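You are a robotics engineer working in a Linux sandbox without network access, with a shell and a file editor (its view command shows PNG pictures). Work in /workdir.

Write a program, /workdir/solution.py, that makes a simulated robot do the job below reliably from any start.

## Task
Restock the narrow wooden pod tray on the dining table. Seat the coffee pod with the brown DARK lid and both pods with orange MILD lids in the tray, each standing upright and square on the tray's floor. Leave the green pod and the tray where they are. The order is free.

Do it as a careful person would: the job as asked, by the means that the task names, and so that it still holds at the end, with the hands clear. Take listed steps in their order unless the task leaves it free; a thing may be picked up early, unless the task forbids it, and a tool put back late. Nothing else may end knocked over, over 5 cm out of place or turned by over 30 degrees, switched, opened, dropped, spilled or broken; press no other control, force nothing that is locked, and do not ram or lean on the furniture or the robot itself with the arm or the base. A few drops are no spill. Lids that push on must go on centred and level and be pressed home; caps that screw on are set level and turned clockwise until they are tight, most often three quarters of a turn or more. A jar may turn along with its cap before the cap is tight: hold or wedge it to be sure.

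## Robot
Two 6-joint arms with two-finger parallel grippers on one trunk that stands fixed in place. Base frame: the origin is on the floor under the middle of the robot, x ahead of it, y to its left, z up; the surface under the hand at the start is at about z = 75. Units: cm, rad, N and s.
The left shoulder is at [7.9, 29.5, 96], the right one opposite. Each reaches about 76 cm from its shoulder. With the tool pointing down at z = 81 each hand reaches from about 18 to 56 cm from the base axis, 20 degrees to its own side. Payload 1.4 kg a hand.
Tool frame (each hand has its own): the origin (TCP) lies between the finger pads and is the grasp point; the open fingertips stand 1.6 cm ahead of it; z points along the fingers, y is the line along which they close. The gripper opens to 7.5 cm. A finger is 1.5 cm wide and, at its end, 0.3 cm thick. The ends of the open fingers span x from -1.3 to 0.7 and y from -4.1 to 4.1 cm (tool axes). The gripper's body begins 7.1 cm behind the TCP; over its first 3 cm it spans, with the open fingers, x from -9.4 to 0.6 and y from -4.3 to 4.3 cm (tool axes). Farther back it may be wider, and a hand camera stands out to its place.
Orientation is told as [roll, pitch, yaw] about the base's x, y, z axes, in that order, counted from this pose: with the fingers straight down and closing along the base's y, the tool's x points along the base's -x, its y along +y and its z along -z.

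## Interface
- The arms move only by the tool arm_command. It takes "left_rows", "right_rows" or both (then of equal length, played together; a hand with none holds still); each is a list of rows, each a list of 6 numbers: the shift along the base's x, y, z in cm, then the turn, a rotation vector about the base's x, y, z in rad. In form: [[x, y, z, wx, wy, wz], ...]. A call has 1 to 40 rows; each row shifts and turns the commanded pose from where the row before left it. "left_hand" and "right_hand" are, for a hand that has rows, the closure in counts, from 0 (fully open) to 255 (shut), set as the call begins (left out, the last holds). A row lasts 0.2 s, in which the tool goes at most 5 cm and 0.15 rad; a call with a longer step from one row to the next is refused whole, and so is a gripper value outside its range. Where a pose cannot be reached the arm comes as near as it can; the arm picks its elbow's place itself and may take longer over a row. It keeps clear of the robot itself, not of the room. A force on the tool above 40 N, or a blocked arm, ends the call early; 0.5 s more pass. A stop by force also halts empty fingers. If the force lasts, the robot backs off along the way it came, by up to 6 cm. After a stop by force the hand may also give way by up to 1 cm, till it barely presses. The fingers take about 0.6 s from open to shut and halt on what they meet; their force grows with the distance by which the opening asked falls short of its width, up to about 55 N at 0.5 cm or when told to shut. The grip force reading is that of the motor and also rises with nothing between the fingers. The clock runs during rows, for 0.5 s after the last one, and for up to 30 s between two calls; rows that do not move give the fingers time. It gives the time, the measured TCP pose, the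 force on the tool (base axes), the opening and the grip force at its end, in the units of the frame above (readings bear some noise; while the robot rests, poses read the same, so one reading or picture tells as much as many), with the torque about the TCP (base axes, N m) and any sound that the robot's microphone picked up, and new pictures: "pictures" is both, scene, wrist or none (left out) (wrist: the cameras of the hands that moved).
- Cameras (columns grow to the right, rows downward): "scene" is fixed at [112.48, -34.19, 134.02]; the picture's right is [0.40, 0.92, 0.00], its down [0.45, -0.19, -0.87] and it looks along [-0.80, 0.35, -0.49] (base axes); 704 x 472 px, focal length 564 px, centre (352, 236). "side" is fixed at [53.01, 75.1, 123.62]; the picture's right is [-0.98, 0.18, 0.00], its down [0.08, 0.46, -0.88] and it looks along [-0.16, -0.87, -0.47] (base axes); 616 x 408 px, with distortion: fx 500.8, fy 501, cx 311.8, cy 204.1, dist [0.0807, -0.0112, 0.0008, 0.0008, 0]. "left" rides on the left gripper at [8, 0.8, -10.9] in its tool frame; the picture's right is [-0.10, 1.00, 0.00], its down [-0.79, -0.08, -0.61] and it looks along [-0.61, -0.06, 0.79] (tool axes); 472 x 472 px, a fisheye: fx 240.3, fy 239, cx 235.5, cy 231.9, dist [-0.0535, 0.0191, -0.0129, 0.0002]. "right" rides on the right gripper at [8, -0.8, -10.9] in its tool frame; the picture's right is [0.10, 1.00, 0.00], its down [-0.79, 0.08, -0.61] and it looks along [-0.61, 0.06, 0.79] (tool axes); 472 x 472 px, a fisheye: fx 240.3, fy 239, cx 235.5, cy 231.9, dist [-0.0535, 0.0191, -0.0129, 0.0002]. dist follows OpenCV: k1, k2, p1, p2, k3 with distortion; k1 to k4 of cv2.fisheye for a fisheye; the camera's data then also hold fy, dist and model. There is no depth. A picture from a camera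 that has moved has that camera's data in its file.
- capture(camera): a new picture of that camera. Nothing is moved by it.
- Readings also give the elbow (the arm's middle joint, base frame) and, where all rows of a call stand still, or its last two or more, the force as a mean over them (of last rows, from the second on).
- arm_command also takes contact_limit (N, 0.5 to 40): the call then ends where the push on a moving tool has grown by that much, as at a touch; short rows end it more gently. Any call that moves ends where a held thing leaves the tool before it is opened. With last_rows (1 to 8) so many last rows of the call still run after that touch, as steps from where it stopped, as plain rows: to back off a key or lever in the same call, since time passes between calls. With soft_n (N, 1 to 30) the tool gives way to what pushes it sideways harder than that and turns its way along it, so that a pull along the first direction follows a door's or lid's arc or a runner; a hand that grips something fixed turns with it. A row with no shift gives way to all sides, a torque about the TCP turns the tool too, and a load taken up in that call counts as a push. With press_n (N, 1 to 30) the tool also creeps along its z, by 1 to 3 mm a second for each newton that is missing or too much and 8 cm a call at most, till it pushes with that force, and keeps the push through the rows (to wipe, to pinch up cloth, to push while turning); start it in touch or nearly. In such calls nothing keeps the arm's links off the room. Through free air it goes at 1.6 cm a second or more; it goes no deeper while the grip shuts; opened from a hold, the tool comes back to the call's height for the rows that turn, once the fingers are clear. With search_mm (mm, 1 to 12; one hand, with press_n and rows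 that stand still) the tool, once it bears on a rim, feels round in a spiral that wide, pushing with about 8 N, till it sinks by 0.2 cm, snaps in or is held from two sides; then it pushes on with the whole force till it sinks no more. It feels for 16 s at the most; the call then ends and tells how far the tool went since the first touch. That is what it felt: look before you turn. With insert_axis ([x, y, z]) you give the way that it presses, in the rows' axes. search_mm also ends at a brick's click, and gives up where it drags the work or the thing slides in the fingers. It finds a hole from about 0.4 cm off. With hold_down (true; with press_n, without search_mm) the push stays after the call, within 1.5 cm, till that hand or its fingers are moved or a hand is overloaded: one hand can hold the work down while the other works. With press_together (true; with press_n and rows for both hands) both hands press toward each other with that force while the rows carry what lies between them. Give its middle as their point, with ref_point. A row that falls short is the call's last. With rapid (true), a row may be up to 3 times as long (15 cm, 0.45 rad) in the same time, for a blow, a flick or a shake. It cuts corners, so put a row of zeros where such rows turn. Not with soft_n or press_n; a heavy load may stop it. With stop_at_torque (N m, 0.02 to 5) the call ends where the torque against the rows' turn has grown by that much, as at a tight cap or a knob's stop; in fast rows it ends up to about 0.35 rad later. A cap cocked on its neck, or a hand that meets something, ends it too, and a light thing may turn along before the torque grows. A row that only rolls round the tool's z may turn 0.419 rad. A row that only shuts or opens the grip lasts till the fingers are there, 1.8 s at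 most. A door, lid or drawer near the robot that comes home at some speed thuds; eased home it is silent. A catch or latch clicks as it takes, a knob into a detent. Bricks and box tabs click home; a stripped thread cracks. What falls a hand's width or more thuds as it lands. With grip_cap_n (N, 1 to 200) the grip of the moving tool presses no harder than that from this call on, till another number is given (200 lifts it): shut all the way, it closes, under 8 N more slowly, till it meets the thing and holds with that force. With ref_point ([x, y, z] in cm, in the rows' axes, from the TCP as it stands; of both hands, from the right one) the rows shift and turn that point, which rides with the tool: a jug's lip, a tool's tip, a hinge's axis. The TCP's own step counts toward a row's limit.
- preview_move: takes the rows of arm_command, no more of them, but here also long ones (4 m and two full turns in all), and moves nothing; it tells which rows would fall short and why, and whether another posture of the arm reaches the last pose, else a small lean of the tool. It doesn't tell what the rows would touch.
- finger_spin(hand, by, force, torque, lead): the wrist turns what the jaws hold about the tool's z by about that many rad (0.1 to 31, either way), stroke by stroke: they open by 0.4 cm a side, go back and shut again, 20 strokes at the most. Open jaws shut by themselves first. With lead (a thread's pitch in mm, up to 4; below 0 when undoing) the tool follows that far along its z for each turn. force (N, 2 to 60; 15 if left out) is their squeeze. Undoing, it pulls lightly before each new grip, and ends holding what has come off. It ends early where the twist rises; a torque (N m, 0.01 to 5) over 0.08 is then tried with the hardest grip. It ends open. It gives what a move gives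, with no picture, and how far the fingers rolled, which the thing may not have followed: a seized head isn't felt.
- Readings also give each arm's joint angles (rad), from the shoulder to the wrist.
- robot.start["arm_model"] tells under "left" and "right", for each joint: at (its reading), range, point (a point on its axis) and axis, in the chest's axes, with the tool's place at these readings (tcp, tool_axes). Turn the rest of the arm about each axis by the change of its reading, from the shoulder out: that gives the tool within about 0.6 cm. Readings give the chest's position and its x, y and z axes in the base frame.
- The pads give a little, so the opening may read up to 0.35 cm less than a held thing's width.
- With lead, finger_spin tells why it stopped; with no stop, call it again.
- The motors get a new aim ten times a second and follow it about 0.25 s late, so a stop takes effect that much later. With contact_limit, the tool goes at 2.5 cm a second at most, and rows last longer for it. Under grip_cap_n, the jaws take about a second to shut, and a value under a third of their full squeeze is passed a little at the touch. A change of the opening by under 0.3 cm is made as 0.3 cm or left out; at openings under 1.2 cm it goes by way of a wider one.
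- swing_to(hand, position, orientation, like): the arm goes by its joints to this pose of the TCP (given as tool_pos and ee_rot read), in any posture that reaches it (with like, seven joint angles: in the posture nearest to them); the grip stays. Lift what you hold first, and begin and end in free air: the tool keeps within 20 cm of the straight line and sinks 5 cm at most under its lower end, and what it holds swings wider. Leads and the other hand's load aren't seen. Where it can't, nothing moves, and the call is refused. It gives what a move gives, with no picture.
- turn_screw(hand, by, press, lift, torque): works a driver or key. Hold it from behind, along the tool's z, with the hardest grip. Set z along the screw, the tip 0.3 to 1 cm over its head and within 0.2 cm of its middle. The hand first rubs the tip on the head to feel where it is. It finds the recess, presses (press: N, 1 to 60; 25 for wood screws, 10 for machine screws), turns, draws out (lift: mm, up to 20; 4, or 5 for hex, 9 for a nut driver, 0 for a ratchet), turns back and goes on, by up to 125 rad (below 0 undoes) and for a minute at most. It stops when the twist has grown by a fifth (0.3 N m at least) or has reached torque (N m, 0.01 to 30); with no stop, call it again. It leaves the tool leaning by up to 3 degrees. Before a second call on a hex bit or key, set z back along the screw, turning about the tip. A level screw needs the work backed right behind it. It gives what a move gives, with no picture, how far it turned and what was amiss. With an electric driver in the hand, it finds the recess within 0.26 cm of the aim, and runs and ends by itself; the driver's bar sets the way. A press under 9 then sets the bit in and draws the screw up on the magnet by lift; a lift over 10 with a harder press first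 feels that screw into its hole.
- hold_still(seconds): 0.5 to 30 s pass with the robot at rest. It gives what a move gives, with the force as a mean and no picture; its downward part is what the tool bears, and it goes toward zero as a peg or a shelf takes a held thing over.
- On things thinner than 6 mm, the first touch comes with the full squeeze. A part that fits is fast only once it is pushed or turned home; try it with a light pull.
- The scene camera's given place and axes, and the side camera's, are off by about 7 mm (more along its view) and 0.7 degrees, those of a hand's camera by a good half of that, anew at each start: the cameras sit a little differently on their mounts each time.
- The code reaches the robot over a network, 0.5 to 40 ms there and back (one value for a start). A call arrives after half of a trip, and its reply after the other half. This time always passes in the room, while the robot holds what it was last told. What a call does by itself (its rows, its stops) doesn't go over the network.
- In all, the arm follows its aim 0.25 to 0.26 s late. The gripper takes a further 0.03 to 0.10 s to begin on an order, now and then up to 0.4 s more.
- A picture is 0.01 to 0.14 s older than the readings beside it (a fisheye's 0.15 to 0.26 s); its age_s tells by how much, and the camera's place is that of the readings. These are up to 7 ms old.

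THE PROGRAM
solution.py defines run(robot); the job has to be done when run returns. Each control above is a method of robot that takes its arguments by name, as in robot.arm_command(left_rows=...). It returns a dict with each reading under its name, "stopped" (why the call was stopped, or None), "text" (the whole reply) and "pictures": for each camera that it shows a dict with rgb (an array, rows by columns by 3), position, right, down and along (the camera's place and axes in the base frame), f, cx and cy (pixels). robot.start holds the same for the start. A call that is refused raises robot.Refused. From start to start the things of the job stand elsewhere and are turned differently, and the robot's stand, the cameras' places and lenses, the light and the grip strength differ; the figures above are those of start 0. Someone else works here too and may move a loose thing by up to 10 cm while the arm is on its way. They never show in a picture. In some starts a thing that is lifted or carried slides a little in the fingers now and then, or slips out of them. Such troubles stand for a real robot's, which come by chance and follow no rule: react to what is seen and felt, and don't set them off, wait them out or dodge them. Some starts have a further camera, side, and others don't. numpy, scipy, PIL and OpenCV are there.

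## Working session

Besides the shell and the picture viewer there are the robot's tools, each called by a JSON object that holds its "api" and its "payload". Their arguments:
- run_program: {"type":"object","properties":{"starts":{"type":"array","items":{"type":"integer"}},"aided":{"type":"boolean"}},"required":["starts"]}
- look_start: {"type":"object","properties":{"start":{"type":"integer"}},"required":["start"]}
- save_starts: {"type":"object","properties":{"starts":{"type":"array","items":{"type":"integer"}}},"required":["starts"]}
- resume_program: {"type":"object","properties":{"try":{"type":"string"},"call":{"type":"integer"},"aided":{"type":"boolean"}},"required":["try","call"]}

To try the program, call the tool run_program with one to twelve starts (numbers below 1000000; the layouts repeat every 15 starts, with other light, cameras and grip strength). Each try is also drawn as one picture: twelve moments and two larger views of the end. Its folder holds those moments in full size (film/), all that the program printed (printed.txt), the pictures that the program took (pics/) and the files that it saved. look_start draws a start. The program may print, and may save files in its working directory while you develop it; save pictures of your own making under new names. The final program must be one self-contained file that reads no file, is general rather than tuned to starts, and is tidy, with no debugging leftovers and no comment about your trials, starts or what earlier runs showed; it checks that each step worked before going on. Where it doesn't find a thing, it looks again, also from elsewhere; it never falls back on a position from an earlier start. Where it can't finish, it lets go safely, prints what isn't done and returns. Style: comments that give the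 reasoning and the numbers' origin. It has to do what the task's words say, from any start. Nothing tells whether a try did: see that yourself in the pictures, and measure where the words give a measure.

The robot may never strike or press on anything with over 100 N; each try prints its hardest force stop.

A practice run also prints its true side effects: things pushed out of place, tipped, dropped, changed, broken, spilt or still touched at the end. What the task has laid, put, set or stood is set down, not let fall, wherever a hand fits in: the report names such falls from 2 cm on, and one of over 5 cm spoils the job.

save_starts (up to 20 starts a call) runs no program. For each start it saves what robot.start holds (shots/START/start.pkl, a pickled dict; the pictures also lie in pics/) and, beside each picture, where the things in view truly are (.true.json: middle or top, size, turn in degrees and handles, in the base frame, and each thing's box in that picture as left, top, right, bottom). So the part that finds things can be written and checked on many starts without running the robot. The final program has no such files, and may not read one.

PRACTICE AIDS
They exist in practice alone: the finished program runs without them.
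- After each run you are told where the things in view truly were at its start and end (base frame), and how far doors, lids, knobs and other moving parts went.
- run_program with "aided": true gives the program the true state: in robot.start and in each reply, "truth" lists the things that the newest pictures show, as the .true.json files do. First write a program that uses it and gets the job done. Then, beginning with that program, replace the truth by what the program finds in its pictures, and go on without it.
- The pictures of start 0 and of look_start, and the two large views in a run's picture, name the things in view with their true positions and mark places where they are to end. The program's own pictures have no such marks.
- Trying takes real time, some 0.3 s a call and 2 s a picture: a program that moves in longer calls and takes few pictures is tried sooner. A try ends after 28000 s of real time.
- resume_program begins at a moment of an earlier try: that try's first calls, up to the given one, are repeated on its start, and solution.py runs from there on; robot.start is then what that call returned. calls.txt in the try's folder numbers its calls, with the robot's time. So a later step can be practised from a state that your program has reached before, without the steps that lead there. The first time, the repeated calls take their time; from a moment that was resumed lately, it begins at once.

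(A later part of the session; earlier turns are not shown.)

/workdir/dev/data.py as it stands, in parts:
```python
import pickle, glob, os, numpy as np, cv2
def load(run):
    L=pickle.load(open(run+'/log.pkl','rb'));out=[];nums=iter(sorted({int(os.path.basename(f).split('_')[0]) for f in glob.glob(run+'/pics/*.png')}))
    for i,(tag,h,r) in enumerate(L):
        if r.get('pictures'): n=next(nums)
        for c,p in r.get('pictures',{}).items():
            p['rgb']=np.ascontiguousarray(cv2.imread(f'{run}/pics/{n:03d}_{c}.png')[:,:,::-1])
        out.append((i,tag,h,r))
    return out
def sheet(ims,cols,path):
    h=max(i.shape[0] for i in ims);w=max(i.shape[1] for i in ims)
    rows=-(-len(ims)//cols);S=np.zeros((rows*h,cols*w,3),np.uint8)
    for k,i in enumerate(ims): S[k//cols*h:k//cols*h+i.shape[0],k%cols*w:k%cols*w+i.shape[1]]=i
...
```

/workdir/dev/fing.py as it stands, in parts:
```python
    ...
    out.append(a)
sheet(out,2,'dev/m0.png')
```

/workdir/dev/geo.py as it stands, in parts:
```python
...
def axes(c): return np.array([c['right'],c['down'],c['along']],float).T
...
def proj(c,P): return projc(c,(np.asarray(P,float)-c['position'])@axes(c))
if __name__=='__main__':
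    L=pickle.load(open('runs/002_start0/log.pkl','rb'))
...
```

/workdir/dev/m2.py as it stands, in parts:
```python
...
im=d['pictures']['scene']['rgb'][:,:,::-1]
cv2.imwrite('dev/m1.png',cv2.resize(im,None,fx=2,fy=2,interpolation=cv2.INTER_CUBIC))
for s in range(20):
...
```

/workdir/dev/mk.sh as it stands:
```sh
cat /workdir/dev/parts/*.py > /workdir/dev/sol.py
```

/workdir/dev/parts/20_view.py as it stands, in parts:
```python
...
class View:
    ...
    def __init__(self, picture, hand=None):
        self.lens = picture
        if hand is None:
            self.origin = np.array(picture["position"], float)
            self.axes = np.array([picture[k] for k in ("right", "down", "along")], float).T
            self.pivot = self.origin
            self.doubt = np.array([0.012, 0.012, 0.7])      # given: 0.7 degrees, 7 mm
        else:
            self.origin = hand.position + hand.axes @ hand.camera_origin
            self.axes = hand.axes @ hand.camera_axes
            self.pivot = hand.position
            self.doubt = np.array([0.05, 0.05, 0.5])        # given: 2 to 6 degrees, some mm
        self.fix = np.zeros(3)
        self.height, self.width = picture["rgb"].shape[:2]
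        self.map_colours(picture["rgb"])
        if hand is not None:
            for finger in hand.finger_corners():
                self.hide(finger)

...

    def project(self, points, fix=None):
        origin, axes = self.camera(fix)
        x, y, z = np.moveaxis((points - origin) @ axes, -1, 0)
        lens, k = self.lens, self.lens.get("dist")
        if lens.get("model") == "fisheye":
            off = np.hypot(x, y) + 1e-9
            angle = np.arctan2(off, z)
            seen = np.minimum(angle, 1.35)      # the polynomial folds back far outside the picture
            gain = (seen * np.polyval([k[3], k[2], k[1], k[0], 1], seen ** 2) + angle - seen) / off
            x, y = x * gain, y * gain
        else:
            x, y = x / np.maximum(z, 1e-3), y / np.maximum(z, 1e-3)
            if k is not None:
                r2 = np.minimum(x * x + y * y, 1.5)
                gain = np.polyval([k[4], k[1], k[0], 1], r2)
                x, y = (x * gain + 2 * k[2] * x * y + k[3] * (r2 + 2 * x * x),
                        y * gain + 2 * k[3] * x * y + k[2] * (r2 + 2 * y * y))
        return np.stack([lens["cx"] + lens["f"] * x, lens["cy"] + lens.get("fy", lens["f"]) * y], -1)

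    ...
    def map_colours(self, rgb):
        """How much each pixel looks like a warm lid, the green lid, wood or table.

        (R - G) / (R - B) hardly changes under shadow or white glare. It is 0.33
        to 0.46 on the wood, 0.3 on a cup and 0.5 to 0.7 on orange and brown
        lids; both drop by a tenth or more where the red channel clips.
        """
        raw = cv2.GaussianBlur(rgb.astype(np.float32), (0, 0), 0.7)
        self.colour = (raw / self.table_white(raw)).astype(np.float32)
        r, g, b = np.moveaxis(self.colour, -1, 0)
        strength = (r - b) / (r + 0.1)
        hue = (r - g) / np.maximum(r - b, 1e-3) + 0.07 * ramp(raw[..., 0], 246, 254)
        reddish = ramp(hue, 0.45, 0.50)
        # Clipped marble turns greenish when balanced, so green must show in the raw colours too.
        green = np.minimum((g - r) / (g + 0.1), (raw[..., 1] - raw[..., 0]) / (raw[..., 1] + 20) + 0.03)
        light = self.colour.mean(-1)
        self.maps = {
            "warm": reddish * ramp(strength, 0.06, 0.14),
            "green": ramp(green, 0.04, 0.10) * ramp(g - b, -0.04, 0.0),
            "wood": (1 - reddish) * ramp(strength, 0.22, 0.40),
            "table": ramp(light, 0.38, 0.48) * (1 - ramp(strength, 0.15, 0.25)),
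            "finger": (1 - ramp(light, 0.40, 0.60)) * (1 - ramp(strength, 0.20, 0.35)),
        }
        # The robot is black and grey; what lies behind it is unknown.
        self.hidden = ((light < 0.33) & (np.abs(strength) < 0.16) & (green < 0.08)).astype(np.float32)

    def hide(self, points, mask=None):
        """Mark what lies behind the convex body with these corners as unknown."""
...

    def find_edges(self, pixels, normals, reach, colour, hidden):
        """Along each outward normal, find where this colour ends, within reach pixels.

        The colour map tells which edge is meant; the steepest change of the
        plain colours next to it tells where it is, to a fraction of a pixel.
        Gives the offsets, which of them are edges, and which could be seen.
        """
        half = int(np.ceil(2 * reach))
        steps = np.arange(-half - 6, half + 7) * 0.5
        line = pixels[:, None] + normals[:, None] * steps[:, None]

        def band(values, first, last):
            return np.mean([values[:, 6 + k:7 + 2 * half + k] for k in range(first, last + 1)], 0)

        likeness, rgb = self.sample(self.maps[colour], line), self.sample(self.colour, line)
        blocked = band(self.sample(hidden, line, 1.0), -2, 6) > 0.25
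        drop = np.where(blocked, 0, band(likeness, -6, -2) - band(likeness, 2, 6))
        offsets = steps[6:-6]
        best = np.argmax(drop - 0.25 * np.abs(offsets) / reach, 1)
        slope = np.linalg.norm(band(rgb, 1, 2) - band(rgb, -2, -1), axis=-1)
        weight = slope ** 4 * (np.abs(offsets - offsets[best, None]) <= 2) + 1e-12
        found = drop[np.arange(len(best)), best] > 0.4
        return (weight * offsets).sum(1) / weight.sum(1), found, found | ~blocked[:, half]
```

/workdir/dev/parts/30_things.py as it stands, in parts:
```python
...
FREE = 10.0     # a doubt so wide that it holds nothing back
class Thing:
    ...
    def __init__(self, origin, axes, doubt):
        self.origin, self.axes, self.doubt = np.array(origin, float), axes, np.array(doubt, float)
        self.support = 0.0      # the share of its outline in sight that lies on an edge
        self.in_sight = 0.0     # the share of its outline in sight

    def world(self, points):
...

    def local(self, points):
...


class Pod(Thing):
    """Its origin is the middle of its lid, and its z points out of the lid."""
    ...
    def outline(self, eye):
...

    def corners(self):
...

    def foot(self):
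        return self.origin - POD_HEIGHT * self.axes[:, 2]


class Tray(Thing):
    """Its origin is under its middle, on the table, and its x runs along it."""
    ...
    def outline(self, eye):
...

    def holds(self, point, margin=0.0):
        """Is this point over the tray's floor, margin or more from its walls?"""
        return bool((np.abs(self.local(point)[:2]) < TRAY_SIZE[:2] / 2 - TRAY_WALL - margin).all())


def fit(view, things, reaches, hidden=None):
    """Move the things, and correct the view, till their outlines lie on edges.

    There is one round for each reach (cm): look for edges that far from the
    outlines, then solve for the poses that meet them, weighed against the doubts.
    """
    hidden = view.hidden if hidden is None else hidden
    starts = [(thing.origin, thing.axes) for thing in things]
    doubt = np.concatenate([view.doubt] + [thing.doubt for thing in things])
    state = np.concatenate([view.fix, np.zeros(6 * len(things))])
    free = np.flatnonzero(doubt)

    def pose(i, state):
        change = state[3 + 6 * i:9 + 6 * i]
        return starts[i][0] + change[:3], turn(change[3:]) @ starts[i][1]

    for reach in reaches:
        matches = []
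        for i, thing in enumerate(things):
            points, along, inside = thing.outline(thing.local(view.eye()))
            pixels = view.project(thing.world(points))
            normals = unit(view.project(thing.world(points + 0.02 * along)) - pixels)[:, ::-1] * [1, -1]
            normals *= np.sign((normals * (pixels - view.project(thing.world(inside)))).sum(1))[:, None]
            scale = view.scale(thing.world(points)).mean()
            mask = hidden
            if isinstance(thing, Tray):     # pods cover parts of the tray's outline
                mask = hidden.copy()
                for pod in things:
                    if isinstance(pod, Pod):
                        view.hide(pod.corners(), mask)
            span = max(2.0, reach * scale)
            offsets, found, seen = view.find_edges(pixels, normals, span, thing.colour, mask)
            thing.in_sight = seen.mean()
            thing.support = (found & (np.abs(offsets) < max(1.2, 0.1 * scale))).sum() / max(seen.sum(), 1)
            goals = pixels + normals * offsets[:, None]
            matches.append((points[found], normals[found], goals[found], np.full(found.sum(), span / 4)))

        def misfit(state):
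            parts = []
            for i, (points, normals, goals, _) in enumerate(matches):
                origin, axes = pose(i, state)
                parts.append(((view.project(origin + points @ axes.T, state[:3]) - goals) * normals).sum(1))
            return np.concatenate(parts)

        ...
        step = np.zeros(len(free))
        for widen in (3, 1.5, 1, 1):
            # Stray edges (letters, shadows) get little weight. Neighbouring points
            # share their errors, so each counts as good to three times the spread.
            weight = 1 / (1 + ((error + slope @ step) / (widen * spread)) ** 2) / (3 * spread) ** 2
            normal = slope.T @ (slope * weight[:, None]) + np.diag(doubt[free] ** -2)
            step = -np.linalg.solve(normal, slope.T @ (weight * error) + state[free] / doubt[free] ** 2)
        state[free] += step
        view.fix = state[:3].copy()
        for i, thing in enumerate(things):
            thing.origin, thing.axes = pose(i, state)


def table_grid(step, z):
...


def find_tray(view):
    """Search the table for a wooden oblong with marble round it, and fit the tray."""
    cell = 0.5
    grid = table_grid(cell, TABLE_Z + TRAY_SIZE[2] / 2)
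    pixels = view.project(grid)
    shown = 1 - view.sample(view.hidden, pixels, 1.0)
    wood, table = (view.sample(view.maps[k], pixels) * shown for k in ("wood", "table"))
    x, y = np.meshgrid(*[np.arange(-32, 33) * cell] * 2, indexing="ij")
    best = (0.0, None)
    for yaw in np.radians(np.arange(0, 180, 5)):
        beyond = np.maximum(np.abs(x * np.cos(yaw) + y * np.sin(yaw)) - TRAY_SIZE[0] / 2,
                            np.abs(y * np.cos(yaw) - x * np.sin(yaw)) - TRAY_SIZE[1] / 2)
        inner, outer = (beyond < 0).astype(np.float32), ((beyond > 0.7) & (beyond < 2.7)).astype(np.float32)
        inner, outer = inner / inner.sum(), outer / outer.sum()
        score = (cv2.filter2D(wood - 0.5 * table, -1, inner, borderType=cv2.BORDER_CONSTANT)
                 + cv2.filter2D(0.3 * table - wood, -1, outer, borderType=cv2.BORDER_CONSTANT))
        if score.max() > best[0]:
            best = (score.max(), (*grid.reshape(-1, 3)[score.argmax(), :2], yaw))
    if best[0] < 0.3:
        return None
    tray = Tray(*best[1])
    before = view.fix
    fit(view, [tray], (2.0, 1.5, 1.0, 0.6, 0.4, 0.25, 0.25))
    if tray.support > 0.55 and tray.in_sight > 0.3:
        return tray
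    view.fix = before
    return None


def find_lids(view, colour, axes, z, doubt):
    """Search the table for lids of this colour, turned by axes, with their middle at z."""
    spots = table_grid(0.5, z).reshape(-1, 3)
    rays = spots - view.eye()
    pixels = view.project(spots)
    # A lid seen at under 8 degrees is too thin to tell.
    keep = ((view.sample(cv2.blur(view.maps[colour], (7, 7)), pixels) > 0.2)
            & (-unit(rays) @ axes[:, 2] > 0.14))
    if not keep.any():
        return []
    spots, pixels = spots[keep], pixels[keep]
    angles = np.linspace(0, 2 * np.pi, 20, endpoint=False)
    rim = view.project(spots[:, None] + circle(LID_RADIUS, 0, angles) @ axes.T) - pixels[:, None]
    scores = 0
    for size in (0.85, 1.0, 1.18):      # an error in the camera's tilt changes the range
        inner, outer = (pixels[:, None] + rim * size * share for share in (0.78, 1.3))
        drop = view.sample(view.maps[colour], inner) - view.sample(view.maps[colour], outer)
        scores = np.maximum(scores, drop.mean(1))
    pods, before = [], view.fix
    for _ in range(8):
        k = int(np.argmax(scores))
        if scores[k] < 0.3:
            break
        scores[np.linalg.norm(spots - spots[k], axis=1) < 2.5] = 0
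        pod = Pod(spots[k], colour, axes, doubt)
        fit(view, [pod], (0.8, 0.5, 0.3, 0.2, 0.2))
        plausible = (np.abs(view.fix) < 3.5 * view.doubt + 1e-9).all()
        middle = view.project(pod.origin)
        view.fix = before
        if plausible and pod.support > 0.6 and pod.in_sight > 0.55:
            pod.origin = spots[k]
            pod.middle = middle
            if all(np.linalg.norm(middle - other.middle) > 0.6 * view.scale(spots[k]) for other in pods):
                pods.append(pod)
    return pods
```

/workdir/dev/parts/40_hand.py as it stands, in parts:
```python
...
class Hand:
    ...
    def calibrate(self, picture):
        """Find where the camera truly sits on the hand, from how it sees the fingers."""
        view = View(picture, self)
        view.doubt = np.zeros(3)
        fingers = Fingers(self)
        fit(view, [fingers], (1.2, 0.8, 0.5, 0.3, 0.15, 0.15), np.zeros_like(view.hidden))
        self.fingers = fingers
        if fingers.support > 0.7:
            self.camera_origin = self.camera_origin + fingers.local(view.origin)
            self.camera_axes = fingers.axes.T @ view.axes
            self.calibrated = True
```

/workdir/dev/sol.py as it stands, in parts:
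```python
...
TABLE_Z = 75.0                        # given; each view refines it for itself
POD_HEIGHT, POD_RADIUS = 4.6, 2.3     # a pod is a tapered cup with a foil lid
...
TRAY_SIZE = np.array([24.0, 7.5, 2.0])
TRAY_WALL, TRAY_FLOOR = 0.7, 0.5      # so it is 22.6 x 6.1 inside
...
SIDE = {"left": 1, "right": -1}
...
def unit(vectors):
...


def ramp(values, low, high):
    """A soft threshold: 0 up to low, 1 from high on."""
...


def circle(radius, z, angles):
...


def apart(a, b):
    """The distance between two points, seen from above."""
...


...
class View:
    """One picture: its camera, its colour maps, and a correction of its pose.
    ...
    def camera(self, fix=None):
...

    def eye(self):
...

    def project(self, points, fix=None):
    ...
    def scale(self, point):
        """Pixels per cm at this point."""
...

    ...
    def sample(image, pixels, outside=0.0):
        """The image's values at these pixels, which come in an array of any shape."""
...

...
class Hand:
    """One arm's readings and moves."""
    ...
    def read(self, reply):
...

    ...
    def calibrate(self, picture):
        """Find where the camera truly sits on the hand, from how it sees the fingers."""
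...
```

```bash
cd /workdir; python3 - <<'E'
s=open('dev/parts/30_things.py').read()
a=s.index("    pods, before = [], view.fix")
s=s[:a]+'''    pods, before = [], view.fix
    for _ in range(8):
        k = int(np.argmax(scores))
        if scores[k] < 0.3:
            break
        scores[np.linalg.norm(spots - spots[k], axis=1) < 2.5] = 0
        pod = Pod(spots[k], colour, axes, doubt)
        fit(view, [pod], (0.8, 0.5, 0.3, 0.2, 0.2))
        plausible = (np.abs(view.fix) < 3.5 * view.doubt).all()
        # Undo this one lid's correction of the view, but keep the lid on its ray.
        (eye, fitted), view.fix = view.camera(), before
        ray = view.camera()[1] @ fitted.T @ (pod.origin - eye)
        pod.origin = view.eye() + ray * (z - view.eye()[2]) / min(ray[2], -1e-3)
        if (plausible and pod.support > 0.6 and pod.in_sight > 0.55
                and all(apart(pod.origin, other.origin) > 3 for other in pods)):
            pods.append(pod)
    return pods


def look(view):
    """The tray (or None) and the standing pods that this picture shows."""
    tray = find_tray(view)
    pods = [pod for colour in ("warm", "green")
            for pod in find_lids(view, colour, np.eye(3), TABLE_Z + POD_HEIGHT, (FREE, FREE, 0.3, 0, 0, 0))]
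    for pod in pods:
        if tray is not None and tray.holds(pod.origin):
            ray = pod.origin - view.eye()
            pod.origin = pod.origin + ray * TRAY_FLOOR / ray[2]
        pod.doubt[2] = 0.1
    things = pods + ([tray] if tray is not None else [])
    if things:
        fit(view, things, (0.6, 0.4, 0.25, 0.2, 0.2))
    return tray, pods

'''
open('dev/parts/30_things.py','w').write(s)
E
sh dev/mk.sh; cat > dev/tlook.py <<'E'
import sys,time;sys.path.insert(0,'dev')
from data import *;import sol;from sol import *
np.set_printoptions(precision=2,suppress=True,linewidth=200)
class Rb: pass
def hands_of(L):
    rb=Rb();rb.start=L[0][3];H={h:Hand(rb,h) for h in SIDE}
    for h in SIDE: H[h].calibrate(rb.start['pictures'][h])
    return H
def draw(v,things,label=''):
    im=v.lens['rgb'].copy()
    for t in things:
        if t is None: continue
        for u in v.project(t.world(t.outline(t.local(v.eye()))[0])):
            if np.isfinite(u).all() and abs(u).max()<2000: cv2.circle(im,tuple(np.round(u).astype(int).tolist()),1,(0,0,255),-1)
    cv2.putText(im,label,(5,20),0,.6,(255,0,255),2);return im
def one(run):
    L=load(run);H=hands_of(L);rows=[];known={}
    for i,tag,h,r in L:
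        if tag not in('start','park','high','near','up','over','low'): continue
        for t in r['truth']:
            if 'tray' in t['name']: known['tray']=t
        for cn,c in r['pictures'].items():
            if cn in H: H[cn].read(r)
            t0=time.time();v=View(c,H.get(cn));tray,pods=look(v);dt=time.time()-t0
            T=[t for t in r['truth'] if 'coffee' in t['name']]
            e=[]
            for p in pods:
                m=[(p.origin[:2]-t['centre'][:2]) for t in T if ('decaf' in t['name'])==(p.colour=='green')]
                m=min(m,key=np.linalg.norm) if m else np.array([99,99.])
                e.append((p.colour,p.origin,m,p.support,p.in_sight))
            te=None
            if tray is not None:
                k=known['tray'];te=(tray.origin[:2]-k.get('centre',k.get('top'))[:2],(np.degrees(np.arctan2(tray.axes[1,0],tray.axes[0,0]))-k['yaw']+90)%180-90,tray.support,tray.in_sight)
            miss=[t for t in T if t['tilt']<10 and t['centre'][2]<78.2 and all(apart(t['centre'],p.origin)>4.5 for p in pods)]
            miss=[(t['name'][:4],t['centre'],v.project(np.array(t['centre'])+[0,0,2.3])) for t in miss]
            rows.append(dict(run=run,i=i,tag=tag,cam=cn,fix=v.fix,pods=e,tray=te,miss=miss,dt=dt,tcp=H[cn].position if cn in H else None,shape=c['rgb'].shape))
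    return rows
if __name__=='__main__':
    from multiprocessing import Pool
    cv2.setNumThreads(1)
    rows=sum(Pool(2).map(one,sorted(glob.glob(sys.argv[1]))),[]);pickle.dump(rows,open('dev/rows.pkl','wb'))
E
cat > dev/rep.py <<'E'
import pickle,numpy as np
np.set_printoptions(precision=2,suppress=True,linewidth=200)
R=pickle.load(open('dev/rows.pkl','rb'));print('dt',np.mean([r['dt'] for r in R]),max(r['dt'] for r in R))
for kind in('fixed','hand'):
    for tag in('start','park','high','near','over','low','up'):
        Q=[r for r in R if r['tag']==tag and (r['cam'] in('scene','side'))==(kind=='fixed')]
        if not Q: continue
        e=np.array([np.linalg.norm(p[2]) for r in Q for p in r['pods']]);te=np.array([[np.linalg.norm(r['tray'][0]),abs(r['tray'][1]),r['tray'][2]] for r in Q if r['tray']])
        print(kind,tag,len(Q),'pods',len(e),'err',np.percentile(e,[50,90,100]),'>4:',(e>4).sum(),'miss',sum(len(r['miss']) for r in Q),'| tray',len(te),np.percentile(te[:,:2],[50,100],axis=0).T.ravel(),te[:,2].min().round(2),'fix',np.std([r['fix']*[57.3,57.3,1] for r in Q],0))
E
export OMP_NUM_THREADS=1 OPENBLAS_NUM_THREADS=1; time python3 dev/tlook.py 'runs/003_start*'; python3 dev/rep.py
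```

```text
dt 0.1963365996206129 0.25916194915771484
fixed start 24 pods 95 err [  1.69   5.79 140.01] >4: 10 miss 7 | tray 24 [1.38 2.53 0.23 0.69] 0.9 fix [0.34 0.29 0.27]
fixed park 48 pods 197 err [  1.8    3.05 140.01] >4: 12 miss 4 | tray 48 [1.91 2.67 0.37 1.15] 0.59 fix [0.36 0.29 0.28]
fixed high 41 pods 158 err [ 1.86  3.14 34.85] >4: 10 miss 14 | tray 40 [1.84 2.73 0.37 1.19] 0.63 fix [0.34 0.22 0.26]
fixed over 35 pods 95 err [ 1.72  4.76 36.08] >4: 10 miss 18 | tray 35 [1.84 2.7  0.39 0.93] 0.54 fix [0.34 0.26 0.28]
fixed up 36 pods 132 err [ 1.58  2.53 37.52] >4: 6 miss 15 | tray 36 [1.53 2.54 0.39 1.76] 0.5 fix [0.26 0.24 0.25]
hand start 24 pods 90 err [ 1.51 23.04 47.67] >4: 11 miss 13 | tray 24 [1.16 3.19 1.98 4.64] 0.94 fix [1.44 2.31 0.18]
hand park 48 pods 144 err [ 1.9   6.63 42.51] >4: 19 miss 63 | tray 48 [ 1.64 62.05  1.87 78.35] 0.76 fix [1.63 2.09 0.11]
hand high 41 pods 108 err [ 1.19  2.47 40.44] >4: 4 miss 58 | tray 37 [ 1.11 53.97  1.25 15.83] 0.66 fix [1.98 2.65 0.54]
hand near 41 pods 89 err [1.03 2.3  4.24] >4: 1 miss 73 | tray 32 [ 0.97 12.99  1.63 89.39] 0.53 fix [1.8  2.57 0.54]
hand over 35 pods 56 err [ 1.03  2.43 40.81] >4: 3 miss 48 | tray 34 [ 0.78 46.18  1.38 72.13] 0.59 fix [1.69 2.59 0.57]
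hand low 35 pods 59 err [ 1.01  2.18 38.21] >4: 5 miss 48 | tray 32 [0.77 5.75 1.46 4.94] 0.58 fix [1.19 2.54 0.47]
hand up 36 pods 116 err [ 0.82  1.82 36.66] >4: 1 miss 26 | tray 35 [0.74 3.77 1.49 3.31] 0.68 fix [1.47 2.77 0.48]
real	0m48.353s
user	1m31.545s
sys	0m0.933s
```

```bash
cd /workdir; cat > dev/show.py <<'E'
import sys;sys.path.insert(0,'dev')
from tlook import *
R=pickle.load(open('dev/rows.pkl','rb'));cache={}
def view(r):
    if r['run'] not in cache: cache.clear();L=load(r['run']);cache[r['run']]=(L,hands_of(L))
    L,H=cache[r['run']];rep=L[r['i']][3]
    if r['cam'] in H: H[r['cam']].read(rep)
    v=View(rep['pictures'][r['cam']],H.get(r['cam']));v.fix=r['fix'];return v
def crop(v,u,n,lab,things=()):
    im=cv2.resize(cv2.getRectSubPix(draw(v,things),(n,n),(float(u[0]),float(u[1]))),(96,96),interpolation=cv2.INTER_AREA)
    cv2.putText(im,lab,(1,10),0,.35,(0,0,255),1);return im
fp=[];ms=[];tr=[];seen=set()
for r in R:
    lab=r['run'].split('start')[1]+r['cam'][:2]+str(r['i'])
    for p in r['pods']:
        key=(r['run'],r['cam'],p[0],tuple((p[1]/4).round()))
        if np.linalg.norm(p[2])>4.5 and np.linalg.norm(p[2])<130 and key not in seen:
            seen.add(key);v=view(r);fp.append(crop(v,v.project(p[1]),int(v.scale(p[1])*10),lab+f' {p[3]:.1f}',[Pod(p[1],'')]))
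    for n,c,u in r['miss']:
        key=(r['run'],r['cam'],tuple(c))
        if 20<u[0]<r['shape'][1]-20 and 20<u[1]<r['shape'][0]-20 and key not in seen:
            v=view(r);P=np.array(c)+[0,0,2.3]
            if v.sample(cv2.blur(v.hidden,(15,15)),u[None])[0]>.3 or unit(v.eye()-P)[2]<.25 or (r['tcp'] is not None and np.hypot(*(u-235))>235): continue
            seen.add(key);ms.append(crop(v,u,int(v.scale(P)*10),lab+n))
    if r['tray'] and (np.linalg.norm(r['tray'][0])>4 or abs(r['tray'][1])>8):
        v=view(r);v.fix=np.zeros(3);t,p=look(v);tr.append(cv2.resize(draw(v,[t],lab),(288,288),interpolation=cv2.INTER_AREA));print(lab,r['tag'],r['tray'],r['fix'])
print(len(fp),len(ms),len(tr))
blank=np.zeros((96,96,3),np.uint8)
fp=fp[:45];fp+=[blank]*(-len(fp)%15)+[blank]*0
sheet(fp+[blank+255]+ms[:59],15,'dev/m0.png')
if tr: sheet(tr[:10],5,'dev/m1.png')
E
python3 dev/show.py
```

```text
10le22 near (array([8.71, 8.1 ]), np.float64(-89.3872477305506), np.float64(0.53125), np.float64(0.4)) [-0.03 -0.01  0.2 ]
12ri26 over (array([-20.84,  41.2 ]), np.float64(72.12960115400293), np.float64(0.5875), np.float64(1.0)) [-0.14  0.01 -0.81]
2le25 low (array([ 5.46, -1.8 ]), np.float64(-4.939416884545153), np.float64(0.5774647887323944), np.float64(0.8875)) [ 0.02 -0.04  0.29]
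2ri47 park (array([-18.77,  53.71]), np.float64(78.34812013708017), np.float64(0.8717948717948718), np.float64(0.4875)) [-0.01 -0.06  0.1 ]
5ri4 park (array([-22.98,  57.64]), np.float64(38.163714439234724), np.float64(0.95), np.float64(0.5)) [-0.01  0.03 -0.06]
6ri5 high (array([0.69, 5.67]), np.float64(0.7776210771579599), np.float64(0.7625), np.float64(1.0)) [-0.05  0.02 -0.68]
6ri6 near (array([0.42, 6.97]), np.float64(0.27328767661072106), np.float64(0.8253968253968254), np.float64(0.7875)) [-0.05  0.02 -0.61]
7le18 near (array([10.49, -7.66]), np.float64(-85.9038693326649), np.float64(0.7), np.float64(0.5)) [-0.01  0.05 -0.49]
8ri6 near (array([ 4.17, -0.82]), np.float64(2.108177875052945), np.float64(0.7169811320754716), np.float64(0.6625)) [ 0.01  0.05 -0.53]
8ri15 low (array([ 4.86, -0.42]), np.float64(1.881982499728764), np.float64(0.6376811594202898), np.float64(0.8625)) [-0.01  0.06 -0.56]
9ri36 high (array([-38.99,  37.31]), np.float64(15.829917557306118), np.float64(0.6625), np.float64(1.0)) [-0.06 -0.03 -0.25]
70 53 11
```

View /workdir/dev/m0.png

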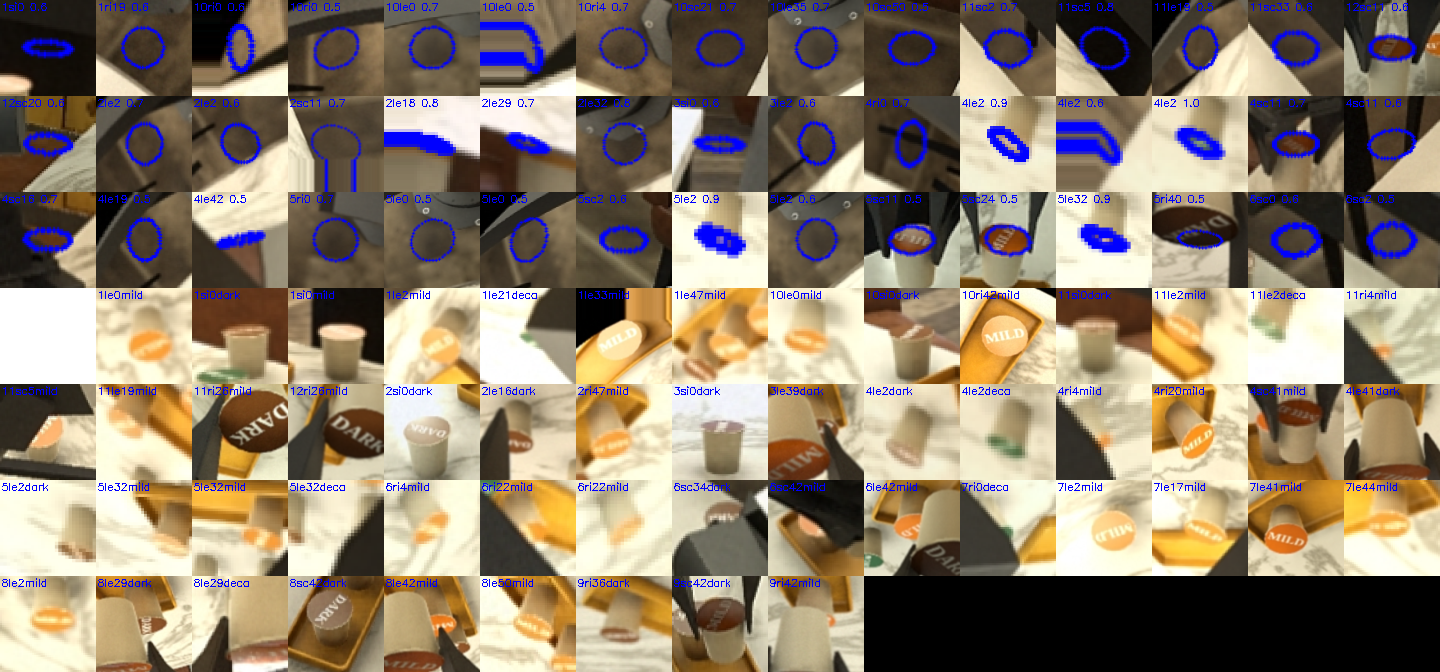

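View /workdir/dev/m1.png

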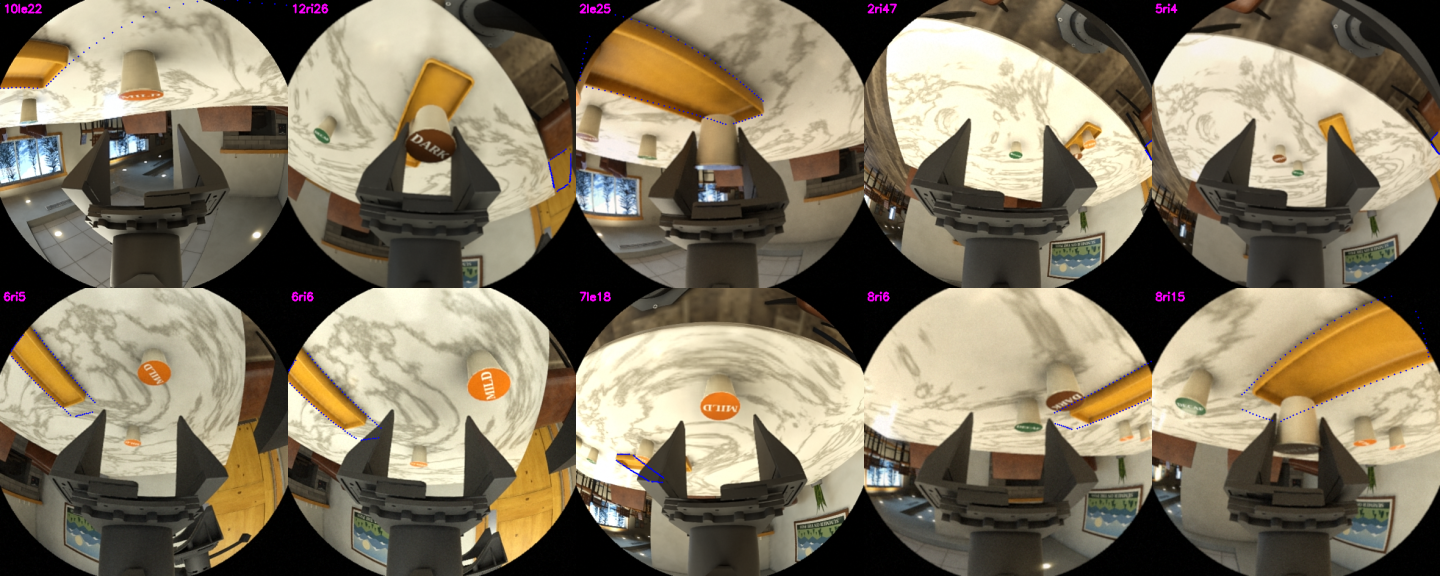

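```bash
cd /workdir; python3 - <<'E'
s=open('dev/parts/20_view.py').read()
s=s.replace('''        lids; both drop by a tenth or more where the red channel clips.
''','''        lids. Where the red channel clips, both drop, the more the paler they get.
''')
s=s.replace('''        hue = (r - g) / np.maximum(r - b, 1e-3) + 0.07 * ramp(raw[..., 0], 246, 254)
        reddish = ramp(hue, 0.45, 0.50)
''','''        hue = (r - g) / np.maximum(r - b, 1e-3)
        clipped = ramp(raw[..., 0], 244, 252) * np.interp(strength, [0.1, 0.2, 0.35, 0.7], [0, 0.2, 0.2, 0.06])
''')
s=s.replace('''            "warm": reddish * ramp(strength, 0.06, 0.14),''','''            "warm": ramp(hue + clipped, 0.45, 0.50) * ramp(strength, 0.04, 0.11),''')
s=s.replace('''            "wood": (1 - reddish) * ramp(strength, 0.22, 0.40),''','''            "wood": (1 - ramp(hue + np.minimum(clipped, 0.07), 0.45, 0.50)) * ramp(strength, 0.22, 0.40),''')
s=s.replace('''        found = drop[np.arange(len(best)), best] > 0.4
''','''        rows = np.arange(len(best))
        contrast = np.linalg.norm(band(rgb, 2, 5) - band(rgb, -5, -2), axis=-1)
        found = (drop[rows, best] > 0.4) & (contrast[rows, best] > 0.09)
''')
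s=s.replace('''            self.doubt = np.array([0.012, 0.012, 0.7])      # given: 0.7 degrees, 7 mm
''','''            self.doubt = np.array([0.012, 0.012, 0.7])      # given: 0.7 degrees, 7 mm
            self.expected = np.zeros(3)
''').replace('''some mm
        self.fix = np.zeros(3)
''','''some mm
            self.expected = np.zeros(3)
        self.fix = self.expected
''')
s=s.replace('''    def find_edges(self''','''    def tells(self, points):
        """Which of these points on the table are seen steeply and closely enough to tell."""
        rays = unit(points - self.eye())
        steep = -rays[..., 2]
        return (steep > 0.14) & (steep * self.scale(points) > 1.0) & (rays @ self.camera()[1][:, 2] > 0.3)

    def find_edges(self''')
open('dev/parts/20_view.py','w').write(s)

s=open('dev/parts/30_things.py').read()
s=s.replace('''        self.support = 0.0      # the share of its outline in sight that lies on an edge
        self.in_sight = 0.0     # the share of its outline in sight
''','''        # For each point of the outline, after a fit:
        self.on_edge = self.in_sight = np.zeros(1, bool)

    def support(self):
        """The share of its outline in sight that lies on an edge."""
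        return self.on_edge.sum() / max(self.in_sight.sum(), 1)
''')
s=s.replace('''    def foot(self):''','''    def shows_letters(self, view):
        """Lids carry white letters, which lookalike patches of floor or chair lack."""
        angles = np.linspace(0, 2 * np.pi, 30, endpoint=False)
        spots = np.vstack([circle(radius, 0, angles) for radius in (0.3, 0.7, 1.1, 1.5, 1.8)])
        blue = view.sample(view.colour, view.project(self.world(spots)))[:, 2]
        return np.ptp(np.percentile(blue, [20, 92])) > 0.06 and np.percentile(blue, 92) > 0.25

    def foot(self):''')
s=s.replace('''    def holds(self, point''','''    def pinned(self):
        """Did the fit find both long sides and an end?"""
        sides, ends = self.on_edge[:60].reshape(2, -1).sum(1), self.on_edge[60:].reshape(2, -1).sum(1)
        return self.support() > 0.7 and sides.min() >= 6 and sides.sum() >= 20 and ends.max() >= 3

    def holds(self, point''')
a=s.index("def fit(view");s=s[:a]+'''def outline_pixels(view, thing):
    """A thing's outline in its own frame, in the picture, and its outward normals there."""
    points, along, inside = thing.outline(thing.local(view.eye()))
    pixels = view.project(thing.world(points))
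    normals = unit(view.project(thing.world(points + 0.02 * along)) - pixels)[:, ::-1] * [1, -1]
    normals *= np.sign((normals * (pixels - view.project(thing.world(inside)))).sum(1))[:, None]
    return points, pixels, normals


'''+s[a:]
a=s.index("            points, along, inside = thing.outline(thing.local(view.eye()))\n            pixels");b=s.index("            scale = view.scale")
s=s[:a]+"            points, pixels, normals = outline_pixels(view, thing)\n"+s[b:]
s=s.replace('''            offsets, found, seen = view.find_edges(pixels, normals, span, thing.colour, mask)
            thing.in_sight = seen.mean()
            thing.support = (found & (np.abs(offsets) < max(1.2, 0.1 * scale))).sum() / max(seen.sum(), 1)
''','''            offsets, found, thing.in_sight = view.find_edges(pixels, normals, span, thing.colour, mask)
            thing.on_edge = found & (np.abs(offsets) < max(1.2, 0.1 * scale))
''')
s=s.replace("state = np.concatenate([view.fix, np.zeros","state = np.concatenate([view.fix - view.expected, np.zeros").replace("axes.T, state[:3]) - goals) * normals).sum(1))","axes.T, view.expected + state[:3]) - goals) * normals).sum(1))").replace("view.fix = state[:3].copy()","view.fix = view.expected + state[:3]")
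a=s.index("def find_tray(view)");b=s.index("def find_lids")
s=s[:a]+'''def fit_tray(view, tray):
    """Fit the tray from a rough pose. If that fails, the view is left as it was.

    Its long sides hold it everywhere but lengthwise, so it is slid along them
    to where its whole outline has wood within and none without.
    """
    before = view.fix
    fit(view, [tray], (2.0, 1.5, 1.0, 0.6))
    start, best = tray.origin, (-np.inf, None)
    for shift in np.arange(-9, 9.1, 0.5):
        tray.origin = start + shift * tray.axes[:, 0]
        points, pixels, normals = outline_pixels(view, tray)
        depth = (0.3 * view.scale(tray.world(points)) + 1)[:, None] * normals
        inner, outer = (view.sample(view.maps["wood"], pixels + s * depth) for s in (-1, 1))
        bare = view.sample(view.maps["table"], pixels - depth)
        shown = 1 - view.sample(view.hidden, pixels, 1.0)
        # Only an end can tell; the sides just must not run out over bare table.
        score = (shown * (inner - outer))[60:].sum() - (shown * bare).sum() - 0.1 * abs(shift)
        if score > best[0]:
            best = (score, tray.origin)
    tray.origin = best[1]
    fit(view, [tray], (0.8, 0.5, 0.3, 0.25, 0.25))
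    if tray.pinned() and view.plausible():
        return tray
    view.fix = before
    return None


def find_tray(view):
    """Search the table for a wooden oblong with marble round it, and fit the tray."""
    cell = 0.5
    grid = table_grid(cell, TABLE_Z + TRAY_SIZE[2] / 2)
    pixels = view.project(grid)
    shown = (1 - view.sample(view.hidden, pixels, 1.0)) * view.tells(grid)
    wood, table = (view.sample(view.maps[k], pixels) * shown for k in ("wood", "table"))
    x, y = np.meshgrid(*[np.arange(-32, 33) * cell] * 2, indexing="ij")
    best = (0.0, None)
    for yaw in np.radians(np.arange(0, 180, 5)):
        beyond = np.maximum(np.abs(x * np.cos(yaw) + y * np.sin(yaw)) - TRAY_SIZE[0] / 2,
                            np.abs(y * np.cos(yaw) - x * np.sin(yaw)) - TRAY_SIZE[1] / 2)
        inner, outer = (beyond < 0).astype(np.float32), ((beyond > 0.7) & (beyond < 2.7)).astype(np.float32)
        score = (cv2.filter2D(wood - 0.5 * table, -1, inner / inner.sum(), borderType=cv2.BORDER_CONSTANT)
                 + cv2.filter2D(0.3 * table - wood, -1, outer / outer.sum(), borderType=cv2.BORDER_CONSTANT))
        if score.max() > best[0]:
            best = (score.max(), (*grid.reshape(-1, 3)[score.argmax(), :2], yaw))
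    return fit_tray(view, Tray(*best[1])) if best[0] > 0.35 else None


'''+s[b:]
s=s.replace('''            & (-unit(rays) @ axes[:, 2] > 0.14))''','''            & (-unit(rays) @ axes[:, 2] > 0.14) & view.tells(spots))''')
s=s.replace('''        plausible = (np.abs(view.fix) < 3.5 * view.doubt).all()
''','''        real = view.plausible() and pod.support() > 0.6 and pod.in_sight.mean() > 0.55 and pod.shows_letters(view)
''').replace('''        if (plausible and pod.support > 0.6 and pod.in_sight > 0.55
                and all(apart(pod.origin, other.origin) > 3 for other in pods)):''','''        if real and all(apart(pod.origin, other.origin) > 3 for other in pods):''').replace("for _ in range(8):\n        k =","for _ in range(12):\n        k =")
open('dev/parts/30_things.py','w').write(s)
s=open('dev/parts/20_view.py').read()
s=s.replace('''    def project(self''','''    def plausible(self):
        return bool((np.abs(self.fix) < 3.5 * self.doubt).all())

    def project(self''')
open('dev/parts/20_view.py','w').write(s)
s=open('dev/parts/40_hand.py').read().replace("fingers.support >","fingers.support() >");open('dev/parts/40_hand.py','w').write(s)
s=open('dev/tlook.py').read().replace("p.support,p.in_sight","p.support(),p.in_sight.mean()").replace("tray.support,tray.in_sight","tray.support(),tray.in_sight.mean()")
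s=s.replace("            t0=time.time();v=View(c,H.get(cn));tray","""            if cn=='scene' and tag in('over','up','high'): continue
            t0=time.time();v=View(c,H.get(cn))
            if tag in('over','low'):
                hp=[t for t in r['truth'] if 'coffee' in t['name'] and t['centre'][2]>78.5]
                if hp: v.hide(Pod(H[cn].position+[0,0,.9],'').corners())
            tray""").replace("            tray,pods","            tray,pods")
open('dev/tlook.py','w').write(s)
E
sh dev/mk.sh; export OMP_NUM_THREADS=1 OPENBLAS_NUM_THREADS=1; python3 dev/tlook.py 'runs/003_start*'; python3 dev/rep.py; python3 dev/show.py | cut -c1-150
```

```text
dt 0.22658847469881357 0.2835087776184082
fixed start 24 pods 89 err [  1.67   2.87 140.01] >4: 4 miss 7 | tray 24 [1.45 2.64 0.21 0.69] 0.9 fix [0.34 0.29 0.27]
fixed park 48 pods 187 err [  1.78   2.77 140.01] >4: 2 miss 4 | tray 47 [1.91 2.66 0.36 1.14] 0.59 fix [0.36 0.3  0.3 ]
hand start 24 pods 78 err [1.2  2.87 4.14] >4: 2 miss 14 | tray 23 [1.1  3.2  2.19 4.27] 0.94 fix [1.52 2.35 0.19]
hand park 48 pods 127 err [1.67 3.11 6.84] >4: 4 miss 64 | tray 44 [1.65 3.46 1.9  6.49] 0.75 fix [1.65 2.1  0.1 ]
hand high 41 pods 106 err [1.18 2.32 5.41] >4: 2 miss 57 | tray 35 [ 1.13 53.96  1.31 15.84] 0.66 fix [1.93 2.65 0.54]
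hand near 41 pods 85 err [0.88 2.28 7.13] >4: 3 miss 78 | tray 28 [ 0.94 49.38  1.07 16.12] 0.78 fix [1.85 2.56 0.55]
hand over 35 pods 57 err [ 0.95  2.29 33.11] >4: 4 miss 48 | tray 32 [ 0.74 10.19  1.44  3.27] 0.74 fix [1.19 2.57 0.57]
hand low 35 pods 54 err [ 0.98  2.14 14.97] >4: 3 miss 51 | tray 30 [0.71 7.01 1.34 3.32] 0.68 fix [1.13 2.53 0.49]
hand up 36 pods 116 err [0.83 1.7  3.43] >4: 0 miss 25 | tray 32 [0.74 4.18 1.48 3.35] 0.7 fix [1.52 2.79 0.5 ]
11ri40 low (array([6.01, 0.94]), np.float64(-3.317798843061283), np.float64(0.8103448275862069), np.float64(0.725)) [-0.02  0.01 -0.04]
12ri40 low (array([6.25, 3.17]), np.float64(0.917976725466076), np.float64(0.8695652173913043), np.float64(0.575)) [-0.01  0.02 -0.36]
12ri44 up (array([-4.12, -0.71]), np.float64(1.0295058915103539), np.float64(0.926829268292683), np.float64(0.5125)) [-0.04  0.04 -0.56]
4le41 over (array([ 7.13, -7.28]), np.float64(1.676723769083253), np.float64(0.8157894736842105), np.float64(0.475)) [-0.05 -0.05 -0.01]
9ri36 high (array([-39.  ,  37.29]), np.float64(15.841329948008493), np.float64(0.675), np.float64(1.0)) [-0.06 -0.03 -0.24]
9ri37 near (array([-39.1 ,  30.16]), np.float64(16.121001231739115), np.float64(0.7758620689655172), np.float64(0.725)) [-0.06 -0.01  0.  ]
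9ri42 over (array([-1.07, -7.7 ]), np.float64(1.4934619172400971), np.float64(0.8157894736842105), np.float64(0.475)) [0.01 0.01 0.2 ]
8 43 7
```

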